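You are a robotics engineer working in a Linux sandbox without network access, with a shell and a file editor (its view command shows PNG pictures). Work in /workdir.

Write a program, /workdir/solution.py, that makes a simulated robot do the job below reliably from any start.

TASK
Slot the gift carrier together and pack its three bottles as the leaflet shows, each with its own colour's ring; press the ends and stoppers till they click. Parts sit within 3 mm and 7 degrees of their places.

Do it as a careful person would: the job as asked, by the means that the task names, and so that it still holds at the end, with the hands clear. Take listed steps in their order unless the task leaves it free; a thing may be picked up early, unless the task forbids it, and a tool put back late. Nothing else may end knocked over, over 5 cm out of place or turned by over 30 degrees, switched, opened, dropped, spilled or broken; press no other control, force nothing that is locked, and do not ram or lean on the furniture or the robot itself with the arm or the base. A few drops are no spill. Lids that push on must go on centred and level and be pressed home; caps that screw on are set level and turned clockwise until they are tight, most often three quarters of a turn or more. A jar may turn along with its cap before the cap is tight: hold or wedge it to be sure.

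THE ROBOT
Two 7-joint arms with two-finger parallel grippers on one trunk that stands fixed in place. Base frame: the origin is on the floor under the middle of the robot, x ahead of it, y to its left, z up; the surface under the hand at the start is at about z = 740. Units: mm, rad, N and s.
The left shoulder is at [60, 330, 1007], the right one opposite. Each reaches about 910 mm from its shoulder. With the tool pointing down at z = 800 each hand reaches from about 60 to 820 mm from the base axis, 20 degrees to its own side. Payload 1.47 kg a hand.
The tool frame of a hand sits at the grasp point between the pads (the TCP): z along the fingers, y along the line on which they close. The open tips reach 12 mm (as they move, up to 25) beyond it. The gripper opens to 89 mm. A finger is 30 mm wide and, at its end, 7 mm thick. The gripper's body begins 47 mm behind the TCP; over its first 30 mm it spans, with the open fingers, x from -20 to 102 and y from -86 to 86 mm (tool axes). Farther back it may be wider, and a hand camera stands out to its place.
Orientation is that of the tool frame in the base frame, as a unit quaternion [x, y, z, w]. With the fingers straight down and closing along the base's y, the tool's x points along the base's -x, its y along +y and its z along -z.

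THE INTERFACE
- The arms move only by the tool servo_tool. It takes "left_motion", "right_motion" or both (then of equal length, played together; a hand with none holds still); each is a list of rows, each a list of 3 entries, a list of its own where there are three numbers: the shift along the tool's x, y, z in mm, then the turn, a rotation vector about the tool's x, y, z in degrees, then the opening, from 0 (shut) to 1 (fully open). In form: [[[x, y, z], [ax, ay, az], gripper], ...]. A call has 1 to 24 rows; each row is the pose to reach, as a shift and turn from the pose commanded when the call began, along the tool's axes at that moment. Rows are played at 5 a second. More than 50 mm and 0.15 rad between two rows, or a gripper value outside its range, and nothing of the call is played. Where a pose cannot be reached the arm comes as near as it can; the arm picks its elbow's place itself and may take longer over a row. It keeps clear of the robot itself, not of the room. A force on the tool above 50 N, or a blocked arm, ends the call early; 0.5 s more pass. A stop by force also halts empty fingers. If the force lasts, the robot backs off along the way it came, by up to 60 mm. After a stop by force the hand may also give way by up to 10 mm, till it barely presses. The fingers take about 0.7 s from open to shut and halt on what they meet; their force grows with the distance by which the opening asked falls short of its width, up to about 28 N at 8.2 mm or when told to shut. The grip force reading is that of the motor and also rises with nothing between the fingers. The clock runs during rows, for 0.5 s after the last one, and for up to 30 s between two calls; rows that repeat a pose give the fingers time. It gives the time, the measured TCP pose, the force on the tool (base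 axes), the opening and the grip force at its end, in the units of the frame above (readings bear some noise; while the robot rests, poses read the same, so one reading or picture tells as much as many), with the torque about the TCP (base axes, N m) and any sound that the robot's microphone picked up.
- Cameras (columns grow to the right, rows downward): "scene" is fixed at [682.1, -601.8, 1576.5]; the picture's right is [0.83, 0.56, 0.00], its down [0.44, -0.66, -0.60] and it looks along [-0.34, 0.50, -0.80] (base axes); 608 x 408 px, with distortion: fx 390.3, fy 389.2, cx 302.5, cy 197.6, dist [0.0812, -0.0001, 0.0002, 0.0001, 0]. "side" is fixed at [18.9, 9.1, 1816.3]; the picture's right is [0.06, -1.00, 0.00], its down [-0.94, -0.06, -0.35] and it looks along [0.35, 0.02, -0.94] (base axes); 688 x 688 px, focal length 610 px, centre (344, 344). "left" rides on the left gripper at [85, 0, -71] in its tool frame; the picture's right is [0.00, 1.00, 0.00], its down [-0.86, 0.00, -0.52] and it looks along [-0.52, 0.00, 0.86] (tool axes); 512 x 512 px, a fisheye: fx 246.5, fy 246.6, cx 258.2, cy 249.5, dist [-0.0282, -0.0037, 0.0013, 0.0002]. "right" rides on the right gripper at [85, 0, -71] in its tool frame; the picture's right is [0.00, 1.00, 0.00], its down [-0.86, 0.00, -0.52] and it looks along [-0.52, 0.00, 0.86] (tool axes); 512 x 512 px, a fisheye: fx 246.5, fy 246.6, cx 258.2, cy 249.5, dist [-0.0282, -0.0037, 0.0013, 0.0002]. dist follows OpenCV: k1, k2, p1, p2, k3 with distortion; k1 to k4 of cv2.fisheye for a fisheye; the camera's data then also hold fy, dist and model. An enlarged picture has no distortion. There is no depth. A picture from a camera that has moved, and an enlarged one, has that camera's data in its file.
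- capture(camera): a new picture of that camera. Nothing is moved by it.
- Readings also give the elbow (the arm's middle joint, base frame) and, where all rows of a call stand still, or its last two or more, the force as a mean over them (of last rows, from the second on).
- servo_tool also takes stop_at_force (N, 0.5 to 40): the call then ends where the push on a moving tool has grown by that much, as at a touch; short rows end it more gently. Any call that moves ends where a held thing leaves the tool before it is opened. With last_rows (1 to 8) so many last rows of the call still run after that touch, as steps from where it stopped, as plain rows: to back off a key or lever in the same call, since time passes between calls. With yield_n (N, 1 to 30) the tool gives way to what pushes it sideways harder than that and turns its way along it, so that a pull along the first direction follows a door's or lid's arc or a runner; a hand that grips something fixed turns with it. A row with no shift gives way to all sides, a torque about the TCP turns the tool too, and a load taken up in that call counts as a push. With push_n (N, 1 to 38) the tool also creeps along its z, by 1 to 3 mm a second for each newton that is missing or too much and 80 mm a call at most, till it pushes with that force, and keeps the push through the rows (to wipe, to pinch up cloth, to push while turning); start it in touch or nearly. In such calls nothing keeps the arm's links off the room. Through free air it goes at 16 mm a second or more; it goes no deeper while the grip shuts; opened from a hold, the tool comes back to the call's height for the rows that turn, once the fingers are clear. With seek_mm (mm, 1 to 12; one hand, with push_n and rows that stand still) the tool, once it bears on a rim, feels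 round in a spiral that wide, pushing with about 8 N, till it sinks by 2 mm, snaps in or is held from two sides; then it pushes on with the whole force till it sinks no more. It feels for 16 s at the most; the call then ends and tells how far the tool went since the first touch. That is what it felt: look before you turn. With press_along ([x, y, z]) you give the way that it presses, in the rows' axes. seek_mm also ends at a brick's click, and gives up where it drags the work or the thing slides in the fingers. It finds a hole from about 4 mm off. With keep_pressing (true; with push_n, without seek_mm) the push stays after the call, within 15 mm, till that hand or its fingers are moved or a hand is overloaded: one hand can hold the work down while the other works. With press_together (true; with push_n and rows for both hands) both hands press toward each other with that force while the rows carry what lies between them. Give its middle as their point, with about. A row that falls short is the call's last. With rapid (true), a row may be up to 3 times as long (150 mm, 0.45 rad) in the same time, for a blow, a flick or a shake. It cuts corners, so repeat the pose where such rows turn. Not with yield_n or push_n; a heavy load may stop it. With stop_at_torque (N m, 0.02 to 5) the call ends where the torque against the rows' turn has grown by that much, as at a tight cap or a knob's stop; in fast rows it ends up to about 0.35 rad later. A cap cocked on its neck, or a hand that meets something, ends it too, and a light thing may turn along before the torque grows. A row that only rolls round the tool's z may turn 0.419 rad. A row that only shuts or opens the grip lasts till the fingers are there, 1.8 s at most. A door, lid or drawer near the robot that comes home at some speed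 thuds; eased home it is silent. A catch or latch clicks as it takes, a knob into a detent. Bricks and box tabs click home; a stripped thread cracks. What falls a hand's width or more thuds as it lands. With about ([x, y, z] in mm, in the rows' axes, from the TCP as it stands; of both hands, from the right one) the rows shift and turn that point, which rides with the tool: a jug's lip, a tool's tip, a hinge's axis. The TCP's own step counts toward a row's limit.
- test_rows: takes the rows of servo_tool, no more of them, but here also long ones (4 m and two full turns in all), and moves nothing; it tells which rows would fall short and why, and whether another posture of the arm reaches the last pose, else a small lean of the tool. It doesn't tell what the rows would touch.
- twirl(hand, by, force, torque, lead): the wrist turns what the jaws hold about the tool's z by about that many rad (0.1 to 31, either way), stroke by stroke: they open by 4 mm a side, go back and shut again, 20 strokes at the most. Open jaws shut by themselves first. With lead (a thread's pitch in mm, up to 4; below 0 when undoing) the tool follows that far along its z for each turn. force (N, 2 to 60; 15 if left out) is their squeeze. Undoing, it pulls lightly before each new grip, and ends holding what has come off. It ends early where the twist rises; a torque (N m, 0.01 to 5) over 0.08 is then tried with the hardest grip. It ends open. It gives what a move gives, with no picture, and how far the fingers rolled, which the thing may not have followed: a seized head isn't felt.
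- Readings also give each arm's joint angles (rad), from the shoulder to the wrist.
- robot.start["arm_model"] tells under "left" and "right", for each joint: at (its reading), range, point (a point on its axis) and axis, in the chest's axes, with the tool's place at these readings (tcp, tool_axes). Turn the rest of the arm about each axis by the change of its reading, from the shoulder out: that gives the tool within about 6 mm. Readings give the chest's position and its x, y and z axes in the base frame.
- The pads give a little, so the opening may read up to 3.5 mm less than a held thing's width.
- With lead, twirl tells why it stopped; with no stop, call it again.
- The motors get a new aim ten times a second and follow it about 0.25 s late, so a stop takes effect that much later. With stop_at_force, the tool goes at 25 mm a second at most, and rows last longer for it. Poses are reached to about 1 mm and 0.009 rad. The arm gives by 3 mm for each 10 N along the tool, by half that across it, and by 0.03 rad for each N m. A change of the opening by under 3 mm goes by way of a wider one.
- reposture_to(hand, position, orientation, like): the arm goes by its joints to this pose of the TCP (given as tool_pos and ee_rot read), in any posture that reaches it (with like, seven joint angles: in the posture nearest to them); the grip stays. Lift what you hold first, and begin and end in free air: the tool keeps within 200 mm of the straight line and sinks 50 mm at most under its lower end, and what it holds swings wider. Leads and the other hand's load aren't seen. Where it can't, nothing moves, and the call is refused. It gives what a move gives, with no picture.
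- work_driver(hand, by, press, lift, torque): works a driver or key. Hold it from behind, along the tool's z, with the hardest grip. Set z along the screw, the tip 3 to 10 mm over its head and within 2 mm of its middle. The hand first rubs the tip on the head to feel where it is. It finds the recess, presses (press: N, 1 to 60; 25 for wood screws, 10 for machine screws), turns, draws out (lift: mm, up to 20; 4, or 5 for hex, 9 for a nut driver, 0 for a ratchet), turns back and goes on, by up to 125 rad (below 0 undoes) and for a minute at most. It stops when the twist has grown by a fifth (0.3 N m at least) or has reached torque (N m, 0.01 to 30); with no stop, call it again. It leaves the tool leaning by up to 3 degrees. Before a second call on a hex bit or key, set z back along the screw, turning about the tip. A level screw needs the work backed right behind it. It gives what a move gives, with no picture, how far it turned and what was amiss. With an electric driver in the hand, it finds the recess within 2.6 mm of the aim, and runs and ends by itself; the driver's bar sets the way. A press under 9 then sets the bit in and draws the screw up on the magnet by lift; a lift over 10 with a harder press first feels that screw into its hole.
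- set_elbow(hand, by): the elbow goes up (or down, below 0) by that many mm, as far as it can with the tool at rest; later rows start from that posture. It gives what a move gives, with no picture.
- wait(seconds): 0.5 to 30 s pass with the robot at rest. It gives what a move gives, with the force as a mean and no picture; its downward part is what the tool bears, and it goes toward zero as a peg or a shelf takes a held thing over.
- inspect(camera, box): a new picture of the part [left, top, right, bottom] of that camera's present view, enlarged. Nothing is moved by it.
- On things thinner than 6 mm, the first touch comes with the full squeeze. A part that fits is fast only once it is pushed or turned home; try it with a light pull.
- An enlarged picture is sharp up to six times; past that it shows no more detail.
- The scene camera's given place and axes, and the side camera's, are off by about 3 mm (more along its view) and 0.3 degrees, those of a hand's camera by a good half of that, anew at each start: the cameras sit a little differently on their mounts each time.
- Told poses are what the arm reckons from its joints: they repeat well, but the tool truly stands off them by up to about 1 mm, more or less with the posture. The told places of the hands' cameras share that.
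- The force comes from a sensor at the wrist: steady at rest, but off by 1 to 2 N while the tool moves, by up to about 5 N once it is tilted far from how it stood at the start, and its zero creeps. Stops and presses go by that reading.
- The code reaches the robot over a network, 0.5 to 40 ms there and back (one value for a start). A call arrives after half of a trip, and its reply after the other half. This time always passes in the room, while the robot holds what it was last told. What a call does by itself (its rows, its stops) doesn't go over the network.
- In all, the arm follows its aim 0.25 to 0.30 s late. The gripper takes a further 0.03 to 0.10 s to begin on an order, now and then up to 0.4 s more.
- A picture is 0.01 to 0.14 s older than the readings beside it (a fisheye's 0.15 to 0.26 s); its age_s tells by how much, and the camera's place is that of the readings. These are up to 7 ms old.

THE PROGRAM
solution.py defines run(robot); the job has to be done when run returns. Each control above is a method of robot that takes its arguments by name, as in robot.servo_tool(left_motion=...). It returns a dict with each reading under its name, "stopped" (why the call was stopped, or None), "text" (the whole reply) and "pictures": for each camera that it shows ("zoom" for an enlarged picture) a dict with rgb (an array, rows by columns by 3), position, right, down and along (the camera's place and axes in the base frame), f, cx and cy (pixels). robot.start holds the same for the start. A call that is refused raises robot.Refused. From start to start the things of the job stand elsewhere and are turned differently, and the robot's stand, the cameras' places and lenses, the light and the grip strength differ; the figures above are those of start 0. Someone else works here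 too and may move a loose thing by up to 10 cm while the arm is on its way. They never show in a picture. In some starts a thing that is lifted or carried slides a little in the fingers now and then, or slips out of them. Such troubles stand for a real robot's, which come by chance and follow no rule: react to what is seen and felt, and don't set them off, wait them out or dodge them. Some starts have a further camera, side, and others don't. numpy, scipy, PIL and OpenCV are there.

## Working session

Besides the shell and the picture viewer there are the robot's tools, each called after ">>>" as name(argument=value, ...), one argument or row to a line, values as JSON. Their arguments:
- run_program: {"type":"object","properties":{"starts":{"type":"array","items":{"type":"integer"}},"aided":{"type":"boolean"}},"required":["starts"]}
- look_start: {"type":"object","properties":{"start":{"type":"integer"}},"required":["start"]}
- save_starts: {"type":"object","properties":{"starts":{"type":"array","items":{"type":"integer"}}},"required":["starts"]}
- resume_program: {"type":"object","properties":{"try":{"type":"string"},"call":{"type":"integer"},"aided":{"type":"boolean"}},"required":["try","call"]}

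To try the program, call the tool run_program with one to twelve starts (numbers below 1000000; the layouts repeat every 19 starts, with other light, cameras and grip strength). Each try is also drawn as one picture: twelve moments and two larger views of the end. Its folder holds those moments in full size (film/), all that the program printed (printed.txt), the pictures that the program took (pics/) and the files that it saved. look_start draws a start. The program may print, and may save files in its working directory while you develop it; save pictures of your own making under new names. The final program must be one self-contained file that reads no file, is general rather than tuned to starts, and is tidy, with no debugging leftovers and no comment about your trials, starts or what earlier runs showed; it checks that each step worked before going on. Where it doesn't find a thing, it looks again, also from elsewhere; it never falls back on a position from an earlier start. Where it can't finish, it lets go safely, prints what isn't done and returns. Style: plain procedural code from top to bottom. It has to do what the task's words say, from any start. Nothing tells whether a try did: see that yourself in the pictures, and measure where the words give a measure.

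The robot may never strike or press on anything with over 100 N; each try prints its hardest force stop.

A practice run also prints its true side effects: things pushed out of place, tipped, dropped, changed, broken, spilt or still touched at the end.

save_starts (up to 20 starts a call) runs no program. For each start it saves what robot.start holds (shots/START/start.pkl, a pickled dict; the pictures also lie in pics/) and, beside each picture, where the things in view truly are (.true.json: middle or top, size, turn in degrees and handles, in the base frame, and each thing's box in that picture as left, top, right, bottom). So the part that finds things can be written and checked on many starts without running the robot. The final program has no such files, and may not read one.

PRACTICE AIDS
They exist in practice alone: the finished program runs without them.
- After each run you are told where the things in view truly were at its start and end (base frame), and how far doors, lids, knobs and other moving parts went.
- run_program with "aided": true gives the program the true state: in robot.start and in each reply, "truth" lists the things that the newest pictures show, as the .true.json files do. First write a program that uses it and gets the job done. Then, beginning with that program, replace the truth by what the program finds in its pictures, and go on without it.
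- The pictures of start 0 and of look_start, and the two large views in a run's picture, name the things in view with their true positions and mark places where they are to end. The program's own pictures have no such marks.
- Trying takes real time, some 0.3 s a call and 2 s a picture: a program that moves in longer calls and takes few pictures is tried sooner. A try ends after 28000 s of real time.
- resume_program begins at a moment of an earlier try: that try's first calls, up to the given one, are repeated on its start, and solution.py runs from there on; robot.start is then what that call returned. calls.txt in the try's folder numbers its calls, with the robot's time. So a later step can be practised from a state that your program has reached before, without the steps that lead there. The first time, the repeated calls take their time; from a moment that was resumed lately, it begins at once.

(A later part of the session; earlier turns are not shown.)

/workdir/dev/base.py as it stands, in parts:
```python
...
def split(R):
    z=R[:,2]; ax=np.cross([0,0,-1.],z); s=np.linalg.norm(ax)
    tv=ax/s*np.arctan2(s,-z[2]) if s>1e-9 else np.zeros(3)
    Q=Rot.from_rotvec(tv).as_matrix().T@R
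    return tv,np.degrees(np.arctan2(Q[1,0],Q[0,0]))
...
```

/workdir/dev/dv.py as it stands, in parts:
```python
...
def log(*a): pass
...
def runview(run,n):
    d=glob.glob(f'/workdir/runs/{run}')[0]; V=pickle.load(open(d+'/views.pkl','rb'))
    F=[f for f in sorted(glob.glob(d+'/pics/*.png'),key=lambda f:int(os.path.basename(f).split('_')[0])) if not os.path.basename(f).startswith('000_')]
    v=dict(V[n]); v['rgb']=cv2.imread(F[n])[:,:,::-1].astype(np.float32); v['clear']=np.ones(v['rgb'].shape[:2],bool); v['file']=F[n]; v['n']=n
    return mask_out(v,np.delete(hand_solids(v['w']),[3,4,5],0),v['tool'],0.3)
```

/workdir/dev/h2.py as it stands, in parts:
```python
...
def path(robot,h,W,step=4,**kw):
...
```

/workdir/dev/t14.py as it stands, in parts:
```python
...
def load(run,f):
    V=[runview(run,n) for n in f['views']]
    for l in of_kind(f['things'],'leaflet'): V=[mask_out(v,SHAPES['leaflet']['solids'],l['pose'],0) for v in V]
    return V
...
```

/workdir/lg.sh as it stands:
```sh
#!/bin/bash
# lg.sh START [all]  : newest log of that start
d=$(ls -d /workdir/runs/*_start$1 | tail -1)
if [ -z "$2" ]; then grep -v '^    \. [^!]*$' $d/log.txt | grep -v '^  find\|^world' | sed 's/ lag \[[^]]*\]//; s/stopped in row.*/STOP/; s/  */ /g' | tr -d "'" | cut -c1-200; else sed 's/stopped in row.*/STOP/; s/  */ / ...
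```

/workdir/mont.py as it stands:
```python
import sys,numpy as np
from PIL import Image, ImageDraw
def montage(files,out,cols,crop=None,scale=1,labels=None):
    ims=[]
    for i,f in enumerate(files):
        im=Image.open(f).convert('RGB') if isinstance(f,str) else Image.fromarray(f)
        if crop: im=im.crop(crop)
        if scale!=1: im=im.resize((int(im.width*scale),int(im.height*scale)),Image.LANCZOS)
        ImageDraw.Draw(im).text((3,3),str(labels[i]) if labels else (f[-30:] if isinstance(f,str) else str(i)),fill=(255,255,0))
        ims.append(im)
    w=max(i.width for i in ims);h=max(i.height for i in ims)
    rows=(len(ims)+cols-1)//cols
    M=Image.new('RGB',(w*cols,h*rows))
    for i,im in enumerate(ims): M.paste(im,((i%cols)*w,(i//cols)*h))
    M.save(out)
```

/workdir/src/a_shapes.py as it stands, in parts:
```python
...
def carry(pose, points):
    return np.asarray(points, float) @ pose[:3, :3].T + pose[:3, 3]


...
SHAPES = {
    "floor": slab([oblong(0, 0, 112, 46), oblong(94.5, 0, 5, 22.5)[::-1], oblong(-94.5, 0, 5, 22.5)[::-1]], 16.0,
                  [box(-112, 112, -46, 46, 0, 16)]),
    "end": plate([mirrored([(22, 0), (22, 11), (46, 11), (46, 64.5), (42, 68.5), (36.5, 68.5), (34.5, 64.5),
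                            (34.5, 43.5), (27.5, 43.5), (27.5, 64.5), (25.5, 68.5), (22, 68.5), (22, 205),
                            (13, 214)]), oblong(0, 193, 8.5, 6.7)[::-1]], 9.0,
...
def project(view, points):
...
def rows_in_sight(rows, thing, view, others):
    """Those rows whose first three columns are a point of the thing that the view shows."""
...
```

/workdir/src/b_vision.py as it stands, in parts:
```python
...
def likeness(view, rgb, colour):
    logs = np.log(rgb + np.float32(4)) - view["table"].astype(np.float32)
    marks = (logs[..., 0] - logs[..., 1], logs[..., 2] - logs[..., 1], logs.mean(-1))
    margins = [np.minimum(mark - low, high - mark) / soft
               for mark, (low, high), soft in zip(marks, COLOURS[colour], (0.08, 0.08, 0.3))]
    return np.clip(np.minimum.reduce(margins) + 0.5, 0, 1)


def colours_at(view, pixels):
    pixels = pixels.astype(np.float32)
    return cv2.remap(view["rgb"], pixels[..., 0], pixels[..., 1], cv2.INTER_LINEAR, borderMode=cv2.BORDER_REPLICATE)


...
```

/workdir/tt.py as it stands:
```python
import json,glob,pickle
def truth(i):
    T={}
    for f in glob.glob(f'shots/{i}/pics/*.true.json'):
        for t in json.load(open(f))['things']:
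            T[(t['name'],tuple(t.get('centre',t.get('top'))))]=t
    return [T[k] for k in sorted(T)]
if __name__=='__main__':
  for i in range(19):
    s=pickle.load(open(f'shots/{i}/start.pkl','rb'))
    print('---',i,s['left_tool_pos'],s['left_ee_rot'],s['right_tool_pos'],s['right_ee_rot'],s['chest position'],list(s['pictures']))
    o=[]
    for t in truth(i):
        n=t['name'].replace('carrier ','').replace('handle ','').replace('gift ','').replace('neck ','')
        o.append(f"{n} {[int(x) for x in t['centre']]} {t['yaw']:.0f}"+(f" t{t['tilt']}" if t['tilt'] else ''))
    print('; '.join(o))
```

```bash
cd /workdir && ./lg.sh 161 all | sed -n '/STEP dark bar/,/OFFSET/p' | sed 's/ lag \[[^]]*\]//' | grep -v "^ \. [^!]*$" | cut -c1-170 | head -50; grep -h "find green" runs/043_start156/log.txt; python3 - <<'EOF'
import pickle
for f in pickle.load(open('/workdir/runs/043_start156/finds.pkl','rb')): print(f['kind'],f['views'])
EOF
grep -h "see v[0-9]* peg" runs/04[23]*/log.txt runs/03[689]*/log.txt | awk '$6>0.7{print int($8*10)/10}' | sort | uniq -c; sed -n 1,50p src/b_vision.py
```

```text
STEP dark bar [0. 0.] left tilt 27 at [9. 0. 9.] turn 180 open 24.0 drop None cost 15.5 446
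 see v32 bar 1 met 0.77 share 0.94 (579.8,413.0,743.3,159.6,L1.8) [-1.6 -0.6 -0.4 0. 0.1 -0.3] err [-0. -0.1 3.3]
 see v33 bar 1 met 0.93 share 0.96 (580.6,412.7,741.0,159.6,L1.6) [-0.9 0. -2.3 0. 0.2 -0. ] err [ 0.7 -0.4 1. ]
 see v35 floor 3 met 0.78 share 0.97 (392.2,-122.8,739.9,5.3) [-0.1 -0.1 -0.1 0. -0. -0. ] err [ 0.2 0.2 -0.1]
 held v35 bar [0.99 0.93 0.95 0.58 0.91] [-0.4 0.1 0.1 0. -0.2 -0.1] err [-0.5 0.3 3.1] tilt 1
 held v36 bar [1.03 0.98 0.99 0.45 0.95] [-0.1 0.1 0.2 0. -0.1 -0.1] err [-0.8 0.2 1.9] tilt 2
 . 253 l n6 force=3.0 [ 177. -143.8 962.3] F [-0.6 0.2 -0.6] w 16.0 g 24.6 ! STOP
 feel [0. 0.] [ 0.42 -0.28 0.04]
 . 260 l n6 force=3.0 [ 177.5 -142.9 962.9] F [-0.5 0.4 -0.8] w 16.0 g 24.8 ! STOP
 feel [0. 0.5] [0.54 0.32 0.62]
 . 263 l n6 force=3.0 [ 178.3 -143. 962. ] F [-1. 0.1 -0.8] w 16.0 g 24.3 ! STOP
 feel [ 0. -0.75] [ 0.71 -0.81 1.36]
 . 269 l n6 force=3.0 [ 178.5 -143.5 963.4] F [-0.7 0.6 -1.3] w 16.0 g 24.7 ! STOP
 feel [0. 1.] [0.26 0.82 1.56]
 . 270 l n4 force=3.0 [ 179.2 -142.8 963.7] F [-0.2 0.1 -0.8] w 16.0 g 24.9 ! STOP
 feel [0. 1.] [-0.37 1.12 2.32]
 . 272 l n4 force=3.0 [ 179.4 -142.7 963.6] F [-0.7 0.1 -1.1] w 16.0 g 24.7 ! STOP
 feel [0. 1.] [-0.45 1.02 2.53]
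 . 273 l n4 force=3.0 [ 179.8 -143.1 964. ] F [-1. -0.1 -0.8] w 16.0 g 25.4 ! STOP
 feel [0. 1.] [-0.02 1.42 2.89]
 . 276 l n6 force=3.0 [ 179.9 -142.5 961.9] F [-1. 0.1 -1.1] w 16.0 g 25.2 ! STOP
 feel [-0.25 0.5 ] [-0.6 -0.68 3.04]
 . 277 l n3 force=3.0 [ 180.3 -142.4 962.7] F [-1.7 0.4 -1.4] w 16.0 g 24.8 ! STOP
 feel [-0.25 0.5 ] [0.31 0.87 3.61]
 . 279 l n3 force=3.0 [ 180.7 -142.9 963.1] F [-1.8 0.2 -1.4] w 16.0 g 24.6 ! STOP
 feel [-0.25 0.5 ] [0.85 1.27 3.96]
 . 280 l n3 force=3.0 [ 182. -142.7 963.2] F [-0.2 0.6 -1.2] w 16.0 g 25.1 ! STOP
 feel [-0.25 0.5 ] [0.77 1.6 5.32]
 bar out 124.2 False
 REGRIP right tilt 0 at [-62. 0. 2.] turn 0 open 30.0 drop None cost 0.6
 see v37 floor 4 met 0.18 share 0.69 (391.9,-124.9,740.1,4.6) [-0.4 -2.1 0.1 -0. -0. -0.7] err [-95.1 -7.9 0.1]
 elbow right 17 [-20.1, -347.0, 1293.1]
 CARRIER [0.12 0.48 0.26 0.2 0.13 0.07 0.15] (488.1,-116.1,740.0,4.6)
 threaded v39 [ 0.15 0.1 0.07 0.09 0.12 0.07 0.06 0.04 0.02 0. -0.01] (365.3,-126.1,928.7,-175.2,L6.2) err [ 90.6 7.8 177.7] tilt 20
 CARRIER [0.59 0.59 0.36 0.34 0.17 0.12 0.08] (487.7,-116.3,739.7,4.8)
 see v43 stopper 1 met 0.58 share 0.73 (355.2,-7.0,740.6) [0.3 0.3 0.6 0. 0. 0. ] 
 find dark bar [2.54F, 2.21F, 2.17, 2.12] []
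FOUND bar [] truth [([274.0, -132.0, 757.0], -174.0, 20)]
 elbow right 18 [-61.0, -351.0, 1277.9]
 elbow left 36 [27.1, 285.0, 1299.0]
 find dark bar [2.00F, 1.88, 1.81F, 1.76F] []
FOUND bar [] truth [([274.0, -130.0, 757.0], -172.0, 20)]
 elbow left 38 [-110.1, 352.0, 1250.1]
 elbow right 47 [-53.9, -309.1, 1281.0]
 find dark bar [2.36F, 2.20, 2.17F, 2.06] [(263.3,450.5,829.5,109.1,L126.8)]
FOUND bar [(263.3,450.5,829.5,109.1,L126.8)err [ -6.2 575.7 68.9] tilt 20] truth [([274.0, -127.0, 757.0], -170.0, 20)]
 elbow right 26 [22.9, -285.0, 1298.9]
 CARRIER [0.61 0.61 0.37 0.36 0.17 0.15 0.12] (487.9,-117.0,739.6,5.0)
SNAG bar (263.3,450.5,829.5,109.1,L126.8)
FREEING bar (263.3,450.5,829.5,109.1,L126.8) True
  find green peg ['3.47', '3.21', '0.85', '0.36'] ['(272.3,450.8,739.9)', '(339.0,152.5,742.9)']
  find green peg ['3.84', '3.49', '0.99', '0.65'] ['(338.4,152.4,740.3)', '(272.5,450.4,740.1)']
  find green peg ['3.29', '2.29F', '1.33F', '1.24F'] []
  find green peg ['3.31', '1.16F', '1.10', '1.09F'] []
  find green peg ['3.39', '1.51F', '1.32F', '1.08F'] []
  find green peg ['3.39', '1.51F', '1.32F', '1.08F'] []
  find green peg ['2.08F', '0.91F', '0.89F', '0.87F'] ['(377.1,222.5,760.4,L90.9)']
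  find green peg ['1.27', '1.24', '0.81F', '0.68'] []
  find green peg ['1.21', '1.18', '1.08F', '0.93'] []
  find green peg ['1.09', '1.04', '1.04F', '0.88F'] []
  find green peg ['1.04F', '1.00', '0.94', '0.88F'] []
  find green peg ['1.10F', '0.91F', '0.81F', '0.79F'] []
  find green peg ['1.09F', '1.00', '0.95', '0.85F'] []
  find green peg ['1.09F', '0.92', '0.85F', '0.79F'] []
peg [49, 50]
peg [49, 50, 51, 52, 53, 54]
peg [49, 50, 51, 52, 53, 54, 55, 56, 57, 58, 59]
peg [49, 50, 51, 52, 53, 54, 55, 56, 57, 58, 59, 60, 61, 62, 63, 64]
peg [73, 74, 75, 76]
peg [80, 81]
peg [80, 81, 82, 83, 84, 85]
peg [80, 81, 82, 83, 84, 85, 86, 87, 88, 89, 90]
peg [80, 81, 82, 83, 84, 85, 86, 87, 88, 89, 90, 91, 92, 93, 94, 95]
peg [96, 97, 98, 99]
peg [96, 97, 98, 99, 100, 101, 102, 103, 104]
peg [96, 97, 98, 99, 100, 101, 102, 103, 104, 105, 106, 107, 108, 109]
      1 0.1
      5 0.2
      3 0.3
      3 0.4
     13 0.5
     34 0.6
     43 0.7
    129 0.8
    162 0.9
      4 1


# ---------------------------------------------------------------- colours
# A colour is a range of log(red / green), log(blue / green) and log brightness, each
# counted from the table's as the same camera sees it.

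COLOURS = {
    "table": ((-0.09, 0.07), (-0.07, 0.09), (-0.9, 0.6)),
    "grey": ((0.04, 0.22), (-0.22, -0.02), (-1.5, -0.15)),
    "paper": ((0.06, 0.26), (-0.3, -0.06), (-0.1, 0.9)),
    "dark": ((0.25, 0.8), (-0.6, -0.1), (-2.2, 0.2)),
    "light": ((0.15, 0.6), (-0.9, -0.3), (-1.2, 0.7)),
    "green": ((-3.0, -0.15), (-3.0, -0.22), (-1.1, 0.6)),
    "glass": ((-2.0, 0.18), (-3.0, -0.3), (-3.0, -0.5)),
    "red": ((0.68, 5.0), (-1.0, 0.3), (-3.0, 0.5)),
    "yellow": ((0.05, 0.65), (-5.0, -0.63), (-1.8, 0.7)),
    "blue": ((-2.0, 0.45), (0.16, 5.0), (-3.0, 0.3)),
}


def table_colour(views):
    logs = np.log(np.concatenate([view["rgb"][::4, ::4].reshape(-1, 3) for view in views]) + 4.0)
    logs = logs[(logs.mean(1) > 4.1) & (logs[:, 2] - logs[:, 0] < 0.7) & (logs[:, 2] - logs[:, 1] < 0.35)]
    blueness = logs[:, 2] - logs[:, 0]
    low, high = np.percentile(blueness, [80, 96])
    return np.median(logs[(blueness >= low) & (blueness <= high)], 0)


def likeness(view, rgb, colour):
    logs = np.log(rgb + np.float32(4)) - view["table"].astype(np.float32)
    marks = (logs[..., 0] - logs[..., 1], logs[..., 2] - logs[..., 1], logs.mean(-1))
    margins = [np.minimum(mark - low, high - mark) / soft
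               for mark, (low, high), soft in zip(marks, COLOURS[colour], (0.08, 0.08, 0.3))]
    return np.clip(np.minimum.reduce(margins) + 0.5, 0, 1)


def colours_at(view, pixels):
    pixels = pixels.astype(np.float32)
    return cv2.remap(view["rgb"], pixels[..., 0], pixels[..., 1], cv2.INTER_LINEAR, borderMode=cv2.BORDER_REPLICATE)


def colour_share(thing, views, others):
    """How much of the thing has its own colour in the views."""
    shares = []
    for view in views:
        points = rows_in_sight(carry(thing["pose"], SHAPES[thing["kind"]]["patches"]), thing, view, others)
        if len(points):
            shares += list(likeness(view, colours_at(view, project(view, points)[None]), top_colour(thing))[0])
    return float(np.mean(shares)) if shares else 0.0
```

```bash
cd /workdir && cat > dev/t52.py <<'EOF'
import sys; sys.path.insert(0,'/workdir/dev')
from dv import *
ims=[]
for a in sys.argv[1:]:
    r,n,*c=a.split(':'); v=runview(r,int(n)); 
    if v['table'] is None: v['table']=runview(r,20)['table']
    im=v['rgb'].astype(np.uint8); L=(likeness(v,v['rgb'],'green')*255).astype(np.uint8)
    o=np.vstack([im,np.dstack([L]*3)])
    if c:
        p=project(v,np.array([[float(x) for x in c]]))[0].astype(int); x,y=np.clip(p-48,0,416)
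        o=np.vstack([cv2.resize(k[y:y+96,x:x+96],(512,512)) for k in (im,np.dstack([L]*3))])
    logs=np.log(v['rgb']+4)-v['table']; m=(logs[...,0]-logs[...,1]<-.2)&(logs[...,2]-logs[...,1]<-.25)
    print(a,m.sum(),np.percentile(logs[m].mean(1),[5,25,50,75,95]) if m.any() else '')
    ims.append(o)
cv2.imwrite('v/a.png',cv2.resize(np.hstack(ims),None,fx=.7,fy=.7)[:,:,::-1])
EOF
python3 dev/t52.py 043_start114:78 042_start159:141 043_start156:49:352:375:752 043_start156:50:352:375:752
```

```text
043_start114:78 1192 [-1.6  -1.32 -1.17 -1.02 -0.77]
042_start159:141 23379 [-1.44 -1.33 -1.22 -1.05 -0.74]
043_start156:49:352:375:752 233 [-1.4  -1.21 -1.03 -0.9  -0.74]
043_start156:50:352:375:752 634 [-1.82 -1.35 -1.1  -0.91 -0.58]
```

View /workdir/v/a.png

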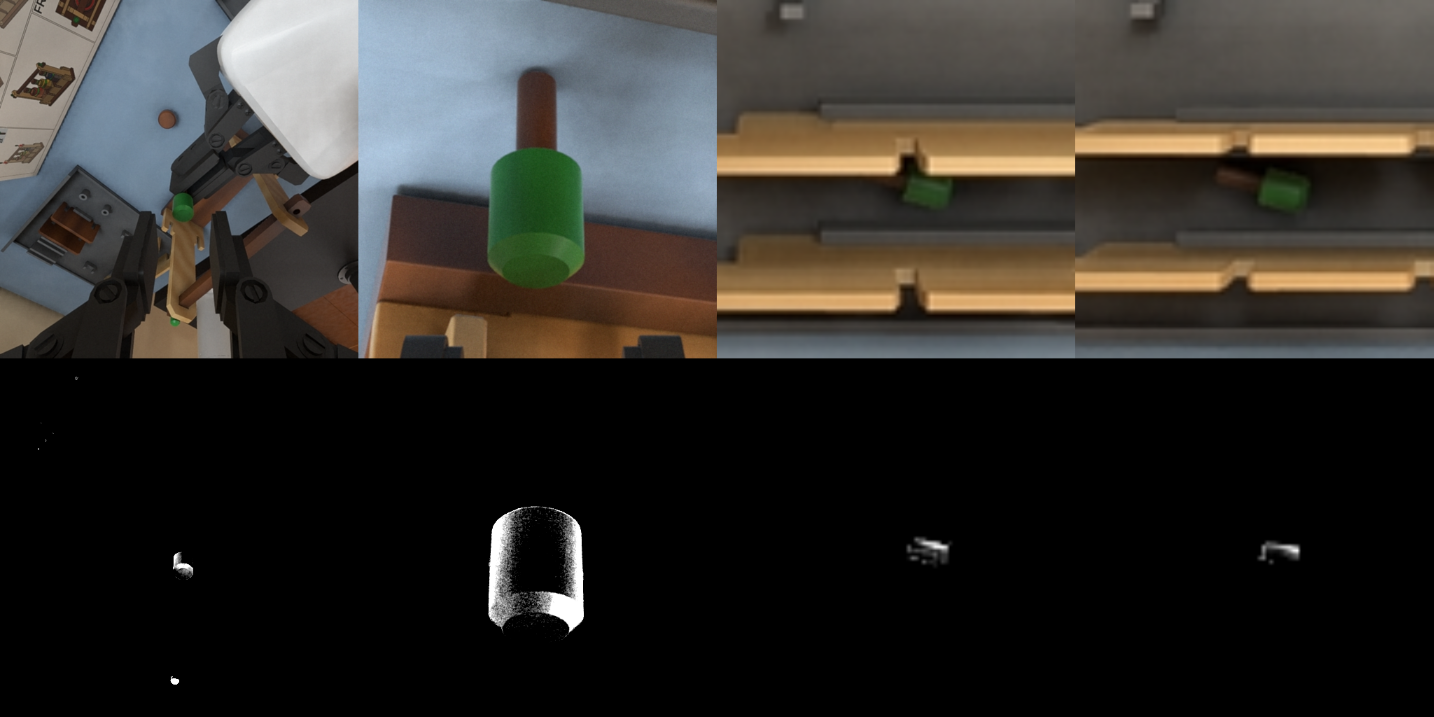

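```bash
cd /workdir && cat > dev/t53.py <<'EOF'
import sys; sys.path.insert(0,'/workdir/dev')
from dv import *
import matplotlib; matplotlib.use('Agg'); import matplotlib.pyplot as plt
EOF
python3 -c "import matplotlib" 2>&1; cat > dev/t53.py <<'EOF'
import sys; sys.path.insert(0,'/workdir/dev')
from dv import *
P=[];G=[]
neck=np.array([[r*np.cos(a),r*np.sin(a),z] for a in np.arange(24)*np.pi/12 for r,z in ((24,97.5),(20,102.5),(16,107.5),(13,117),(13,140),(13,146),(27,80),(27,88))])
for d in sorted(glob.glob('runs/042_start*')+glob.glob('runs/038_start*')):
    V=pickle.load(open(d+'/views.pkl','rb')); p=[];g=[]
    for n,w in enumerate(V):
        if 'things' not in w or w['table'] is None or n%2 and n<len(V)-25: continue
        v=runview(d[5:],n)
        for t in w['things']:
            if t['kind'] in('peg','bottle'):
                pts=SHAPES['peg']['patches']*[.8,.8,1] if t['kind']=='peg' else neck
                pts=rows_in_sight(carry(t['pose'],SHAPES['peg']['patches'] if t['kind']=='peg' else neck),t,v,w['things'])
                if len(pts):
                    L=np.log(colours_at(v,project(v,pts)[None])[0]+4)-v['table']; m=np.c_[L[:,0]-L[:,1],L[:,2]-L[:,1],L.mean(1)]
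                    m=m[(m[:,0]<-.1)&(m[:,1]<-.18)]
                    (p if t['kind']=='peg' else g).append(m[::max(1,len(m)//30)])
    if p and g: P.append(np.vstack(p)); G.append(np.vstack(g))
im=np.full((600,1200,3),255,np.uint8)
for S,c in((G,(0,0,255)),(P,(0,150,0))):
    S=np.vstack(S); S=S[np.random.permutation(len(S))[:12000]]
    for m in S:
        for k in(0,1): im[int(np.clip(-m[2]*200,0,599)),int(np.clip(600*k+600+m[k]*300,0,1199))]=c
    print(np.percentile(S,[2,10,25,50,75,90,98],axis=0).T)
for z in(1,1.5,2): cv2.line(im,(0,int(z*200)),(1200,int(z*200)),(200,200,200))
for k in(0,1):
    for x in(.5,1,1.5): cv2.line(im,(int(600*k+600-x*300),0),(int(600*k+600-x*300),600),(200,200,200))
cv2.imwrite('v/a.png',im)
EOF
time python3 dev/t53.py
```

```text
Traceback (most recent call last):
  File "<string>", line 1, in <module>
    import matplotlib
ModuleNotFoundError: No module named 'matplotlib'
[[-1.09 -0.65 -0.42 -0.27 -0.17 -0.13 -0.11]
 [-1.64 -1.23 -0.91 -0.72 -0.46 -0.29 -0.2 ]
 [-2.35 -1.9  -1.59 -1.35 -1.13 -0.92 -0.67]]
[[-0.91 -0.77 -0.69 -0.57 -0.39 -0.25 -0.14]
 [-1.1  -0.92 -0.84 -0.73 -0.54 -0.35 -0.22]
 [-2.   -1.27 -0.89 -0.63 -0.46 -0.29 -0.04]]
real	0m39.120s
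user	0m33.688s
sys	0m1.364s
```

View /workdir/v/a.png

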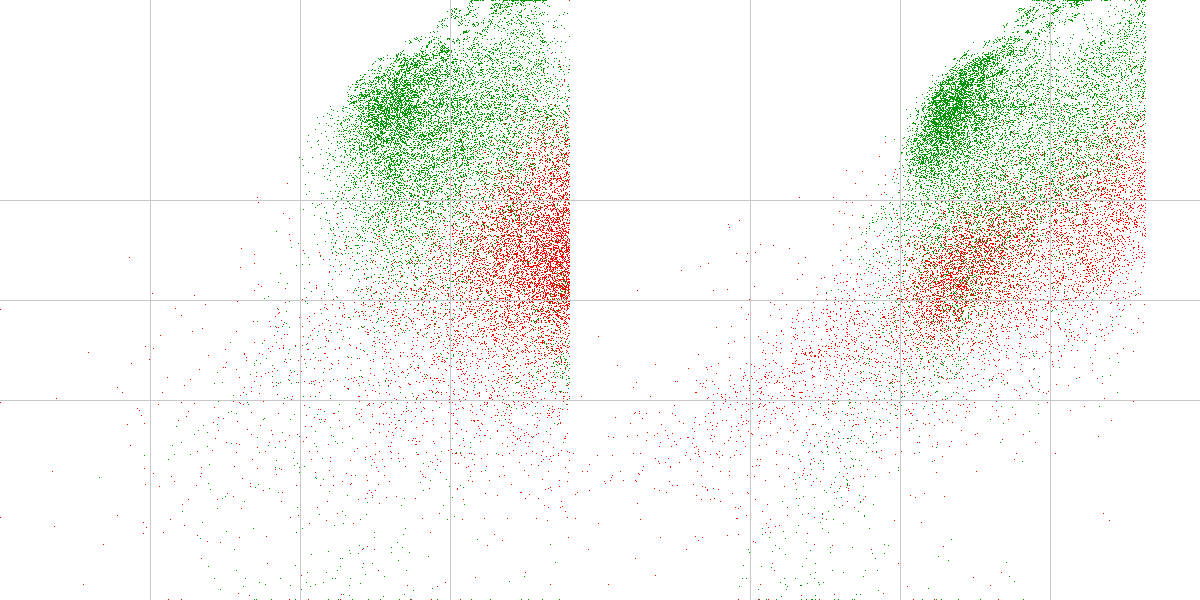

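```bash
cd /workdir && ls && wc -l src/* && cat mk.sh && grep -n "COLOURS" -A14 src/b_vision.py | head -60
```

```text
__pycache__
dev
lg.sh
mk.sh
mont.py
pics
runs
shots
solution.py
src
start0
tt.py
v
   337 src/a_shapes.py
   315 src/b_vision.py
   202 src/c_find.py
   506 src/d_plan.py
   254 src/e_move.py
   513 src/f_work.py
   295 src/g_job.py
  2422 total
#!/bin/bash
# mk.sh [final | extra files]
cd /workdir
if [ "$1" = final ]; then cat src/*.py | grep -v '#dev$' > solution.py
else cat src/*.py dev/hooks.py "$@" > solution.py; fi
python3 -m py_compile solution.py && wc -l solution.py
7:COLOURS = {
8-    "table": ((-0.09, 0.07), (-0.07, 0.09), (-0.9, 0.6)),
9-    "grey": ((0.04, 0.22), (-0.22, -0.02), (-1.5, -0.15)),
10-    "paper": ((0.06, 0.26), (-0.3, -0.06), (-0.1, 0.9)),
11-    "dark": ((0.25, 0.8), (-0.6, -0.1), (-2.2, 0.2)),
12-    "light": ((0.15, 0.6), (-0.9, -0.3), (-1.2, 0.7)),
13-    "green": ((-3.0, -0.15), (-3.0, -0.22), (-1.1, 0.6)),
14-    "glass": ((-2.0, 0.18), (-3.0, -0.3), (-3.0, -0.5)),
15-    "red": ((0.68, 5.0), (-1.0, 0.3), (-3.0, 0.5)),
16-    "yellow": ((0.05, 0.65), (-5.0, -0.63), (-1.8, 0.7)),
17-    "blue": ((-2.0, 0.45), (0.16, 5.0), (-3.0, 0.3)),
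18-}
19-
20-
21-def table_colour(views):
--
33:               for mark, (low, high), soft in zip(marks, COLOURS[colour], (0.08, 0.08, 0.3))]
34-    return np.clip(np.minimum.reduce(margins) + 0.5, 0, 1)
35-
36-
37-def colours_at(view, pixels):
38-    pixels = pixels.astype(np.float32)
39-    return cv2.remap(view["rgb"], pixels[..., 0], pixels[..., 1], cv2.INTER_LINEAR, borderMode=cv2.BORDER_REPLICATE)
40-
41-
42-def colour_share(thing, views, others):
43-    """How much of the thing has its own colour in the views."""
44-    shares = []
45-    for view in views:
46-        points = rows_in_sight(carry(thing["pose"], SHAPES[thing["kind"]]["patches"]), thing, view, others)
47-        if len(points):
```

```bash
cd /workdir && grep -n "^def " src/*.py
```

```text
src/a_shapes.py:28:def shift(x=0.0, y=0.0, z=0.0):
src/a_shapes.py:34:def turn(x=0.0, y=0.0, z=0.0):
src/a_shapes.py:40:def twist(six):
src/a_shapes.py:44:def untwist(pose):
src/a_shapes.py:48:def carry(pose, points):
src/a_shapes.py:52:def standing(x, y, z, yaw=0.0):
src/a_shapes.py:56:def yaw_of(pose):
src/a_shapes.py:60:def wrap(angle, period=360.0):
src/a_shapes.py:64:def unit(vectors):
src/a_shapes.py:68:def spaced(low, high, gap):
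src/a_shapes.py:76:def box(x0, x1, y0, y1, z0, z1):
src/a_shapes.py:80:def post(radius, z0, z1, x=0.0, y=0.0):
src/a_shapes.py:84:def line_edge(start, stop, first, second, gap):
src/a_shapes.py:91:def prism_edges(outlines, low, high, gap):
src/a_shapes.py:107:def mirrored(half):
src/a_shapes.py:111:def oblong(x, y, half_x, half_y):
src/a_shapes.py:115:def round_hole(x, radius):
src/a_shapes.py:119:def plate(outlines, thickness, blocks):
src/a_shapes.py:127:def slab(outlines, height, solids, gap=3.0):
src/a_shapes.py:133:def lathe(profile, solids, gap):
src/a_shapes.py:152:def tray(fittings):
src/a_shapes.py:158:def finger_reach(width):
src/a_shapes.py:162:def hand_solids(width):
src/a_shapes.py:221:def surface_points(solids, gap):
src/a_shapes.py:232:def new_thing(kind, colour, pose):
src/a_shapes.py:236:def fallen(thing):
src/a_shapes.py:240:def face_down(thing):
src/a_shapes.py:244:def top_colour(thing):
src/a_shapes.py:248:def up_of(thing):
src/a_shapes.py:252:def name_of(thing):
src/a_shapes.py:256:def middle_of(thing):
src/a_shapes.py:264:def project(view, points):
src/a_shapes.py:279:def in_picture(view, pixels, border=3):
src/a_shapes.py:284:def hidden_by(solids, pose, eye, points, grow):
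src/a_shapes.py:303:def clear_at(view, pixels):
src/a_shapes.py:308:def rows_in_sight(rows, thing, view, others):
src/a_shapes.py:321:def edge_samples(thing, view, others):
src/b_vision.py:21:def table_colour(views):
src/b_vision.py:29:def likeness(view, rgb, colour):
src/b_vision.py:37:def colours_at(view, pixels):
src/b_vision.py:42:def colour_share(thing, views, others):
src/b_vision.py:52:def mask_out(view, solids, pose, grow):
src/b_vision.py:89:def plane_points(area, height, gap):
src/b_vision.py:94:def plane_maps(views, area, height, colour, gap=GRID):
src/b_vision.py:114:def section_stencil(section, yaw):
src/b_vision.py:133:def search(views, kind, colour, area, bases, yaws, count):
src/b_vision.py:157:def colour_evidence(view, colour, area, things):
src/b_vision.py:169:def evidence_at(views, evidences, points):
src/b_vision.py:175:def search_any_way(views, cloud, colour, area, things):
src/b_vision.py:199:def edge_clues(thing, view, others, frame, reach):
src/b_vision.py:240:def all_clues(group, views, others, frame, reach):
src/b_vision.py:245:def weigh_clues(offsets, strengths, expected, blur):
src/b_vision.py:252:def measure(group, views, others, spread, frame=None):
src/b_vision.py:295:def true_mount(mount, views, things, others):
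src/c_find.py:17:def of_kind(things, kind, colour=None):
src/c_find.py:21:def without_trays(things):
src/c_find.py:25:def table_extent(views):
src/c_find.py:35:def ground_under(things, point):
src/c_find.py:42:def stand_on_ground(thing, things):
src/c_find.py:46:def settle(thing, things, slack=0.0):
src/c_find.py:58:def find_leaflet(views, area):
src/c_find.py:66:def find_trays(views, area, things):
src/c_find.py:88:def overlaps(thing, other):
src/c_find.py:97:def plainness(thing, views, things, spread, frame=None):
src/c_find.py:101:def standing_guesses(views, kind, colour, area, things, count):
src/c_find.py:114:def fallen_guesses(views, kind, colour, area, things, count):
src/c_find.py:123:def tumbled_fit(views, kind, colour, things, pose):
src/c_find.py:136:def tumbled_guesses(views, kind, colour, area, things):
src/c_find.py:158:def find_kind(views, kind, colour, area, things, count, lost, leeway):
src/c_find.py:177:def missing_from(things):
src/c_find.py:182:def screened(views, things, lost):
src/c_find.py:192:def find_things(views, table, things, only=None, lost=False, leeway=0.0):
src/d_plan.py:13:def map_cells(points):
src/d_plan.py:17:def room_maps(cell, without=()):
src/d_plan.py:34:def clearance(maps, points):
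src/d_plan.py:40:def hand_points(*widths):
src/d_plan.py:48:def tool_over(point, heading, tilt=0.0):
src/d_plan.py:53:def bearing_from(hand, point):
src/d_plan.py:57:def arm_joints(hand, tool):
src/d_plan.py:71:def arm_points(hand, tool):
src/d_plan.py:83:def height_needed(maps, hand, tool, points):
src/d_plan.py:89:def at_height(pose, height):
src/d_plan.py:93:def station_cost(maps, hand, tool, points):
src/d_plan.py:107:def route(maps, hand, start, goal, points, roll=None, least=5):
src/d_plan.py:167:def grip_pose(kind, tips, along, tilt):
src/d_plan.py:174:def lying_plate(thing):
src/d_plan.py:178:def lying_grips(kind, showing):
src/d_plan.py:191:def holds_for(kind, lying=False, alongs=None, showing=False):
src/d_plan.py:201:def loaded_points(hold):
src/d_plan.py:205:def rise_cost(maps, hand, tool, points):
src/d_plan.py:210:def cheapest(options):
src/d_plan.py:214:def best_pick(maps, hand, thing, hold):
src/d_plan.py:226:def sliding_cost(maps, hand, home, start, stop, grip, fingers):
src/d_plan.py:231:def best_place(maps, hand, hold, place):
src/d_plan.py:250:def plan_move(cell, thing, place, helper=None):
src/d_plan.py:276:def showing_poses(maps, hand, hold):
src/d_plan.py:289:def plan_handover(cell, thing, place):
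src/d_plan.py:306:def plan_turning(cell, ring):
src/d_plan.py:325:def sticks_out(bar, home):
src/d_plan.py:329:def plan_regrip(cell, bar, home):
src/d_plan.py:345:def can_take(cell, thing):
src/d_plan.py:350:def can_place(cell, kind, place):
src/d_plan.py:357:def room_on_ground(cell, maps, kind, pose):
src/d_plan.py:368:def distance_to_carrier(floor, points):
src/d_plan.py:372:def free_spots(cell, thing, floors):
src/d_plan.py:391:def poses_behind(thing, forward, opening, aside):
src/d_plan.py:408:def plan_push(cell, thing, way, aside=0.0):
src/d_plan.py:423:def lying_after(maps, thing, way):
src/d_plan.py:434:def plan_freeing(cell, thing):
src/d_plan.py:453:def carrier_steps():
src/d_plan.py:467:def place_on_carrier(things, kind, seat):
src/d_plan.py:489:def plan_step(cell, kind, colour, seat):
src/d_plan.py:497:def rehearse(cell):
src/e_move.py:9:def call(cell, control, **arguments):
src/e_move.py:15:def tool_pose(cell, hand):
src/e_move.py:21:def grip_width(cell, hand):
src/e_move.py:25:def holds_width(cell, hand, width):
src/e_move.py:29:def still_held(cell, hand):
src/e_move.py:33:def follow_hand(cell, hand):
src/e_move.py:39:def play(cell, hand, poses, **limits):
src/e_move.py:58:def along_path(start, waypoints, stride):
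src/e_move.py:71:def move(cell, hand, *waypoints, stride=25.0, rest=1, **limits):
src/e_move.py:76:def set_fingers(cell, hand, opening):
src/e_move.py:81:def riding_points(cell, hand):
src/e_move.py:88:def raise_elbow(cell, hand):
src/e_move.py:95:def fly(cell, hand, goal, descend=True):
src/e_move.py:118:def park(cell, hand):
src/e_move.py:124:def travel(cell, hand, goal, descend=True):
src/e_move.py:136:def view_of(cell, hand, picture):
src/e_move.py:147:def look(cell, hand, points=None):
src/e_move.py:159:def around(point, radius):
src/e_move.py:163:def outline_of(thing):
src/e_move.py:167:def look_down_at(cell, x, y, heading=0.0):
src/e_move.py:177:def true_camera(cell, hand, floor):
src/e_move.py:199:def search_table(cell, views, only=None, lost=False):
src/e_move.py:213:def survey(cell):
src/e_move.py:247:def new_cell(robot):
src/f_work.py:5:def built_parts(cell):
src/f_work.py:9:def forget(cell, thing):
src/f_work.py:13:def sighted(cell, group, views, spread, least=0.6, frame=None):
src/f_work.py:27:def sight_thing(cell, thing, views, spread, least=0.6):
src/f_work.py:38:def in_sight(cell, thing, views):
src/f_work.py:43:def find_again(cell, thing, guesses=()):
src/f_work.py:63:def find_carrier(cell):
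src/f_work.py:92:def sight_carrier(cell, view, spread):
src/f_work.py:101:def seen_in_seat(cell, part, views, least=0.3):
src/f_work.py:114:def sight_held(cell, hand, view):
src/f_work.py:132:def height_over_tips(thing, tool, width):
src/f_work.py:137:def let_go(cell, hand, state, aside=np.zeros(3)):
src/f_work.py:146:def shut_on(cell, thing, plan, above):
src/f_work.py:164:def grasp(cell, thing, plan):
src/f_work.py:188:def hand_over(cell, thing, plan):
src/f_work.py:213:def pick(cell, thing, plan):
src/f_work.py:224:def take_from_front(cell, hand, ring):
src/f_work.py:238:def turn_over(cell, ring, plan):
src/f_work.py:266:def feel_in(cell, hand, touch, tip, axes, mouth, tries, pushes=1):
src/f_work.py:303:def coax(cell, hand, down, force):
src/f_work.py:311:def height_over(thing, home):
src/f_work.py:315:def press_home(cell, hand, home, drop):
src/f_work.py:329:def feel_length(cell, hand, ground):
src/f_work.py:341:def draw_bar(cell, hand, bar, seat):
src/f_work.py:356:def fit_part(cell, hand, anchor, seat, drop):
src/f_work.py:393:def anchor_for(cell, kind, seat):
src/f_work.py:403:def tipping(home, out, share=1.0):
src/f_work.py:410:def feel_for_hole(cell, hand, home, out):
src/f_work.py:418:def slide_bar(cell, hand, home, out):
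src/f_work.py:428:def start_bar(cell, hand, seat, tail):
src/f_work.py:449:def advance_bar(cell, hand, home):
src/f_work.py:465:def sight_threaded(cell, bar, seat, views, least):
src/f_work.py:480:def fit_bar(cell, hand, seat, tail):
src/g_job.py:3:def tips_below(thing, seat):
src/g_job.py:9:def put_down(cell, hand, seat):
src/g_job.py:29:def free_hand(cell, hand, guesses=()):
src/g_job.py:47:def set_aside(cell, thing, later=None, floors=()):
src/g_job.py:68:def free_ways(cell, thing, things, lengths):
src/g_job.py:78:def push(cell, thing, plan):
src/g_job.py:98:def push_free(cell, thing):
src/g_job.py:107:def move_floor(cell):
src/g_job.py:128:def make_room(cell):
src/g_job.py:158:def make_handy(cell, thing, place):
src/g_job.py:179:def bring_and_fit(cell, hand, plan, seat, gate):
src/g_job.py:195:def stays_in_seat(cell, hand, part):
src/g_job.py:205:def try_step(cell, kind, colour, seat):
src/g_job.py:235:def build(cell):
src/g_job.py:255:def faults_of_carrier(cell):
src/g_job.py:268:def leave(cell):
src/g_job.py:280:def run(robot):
```

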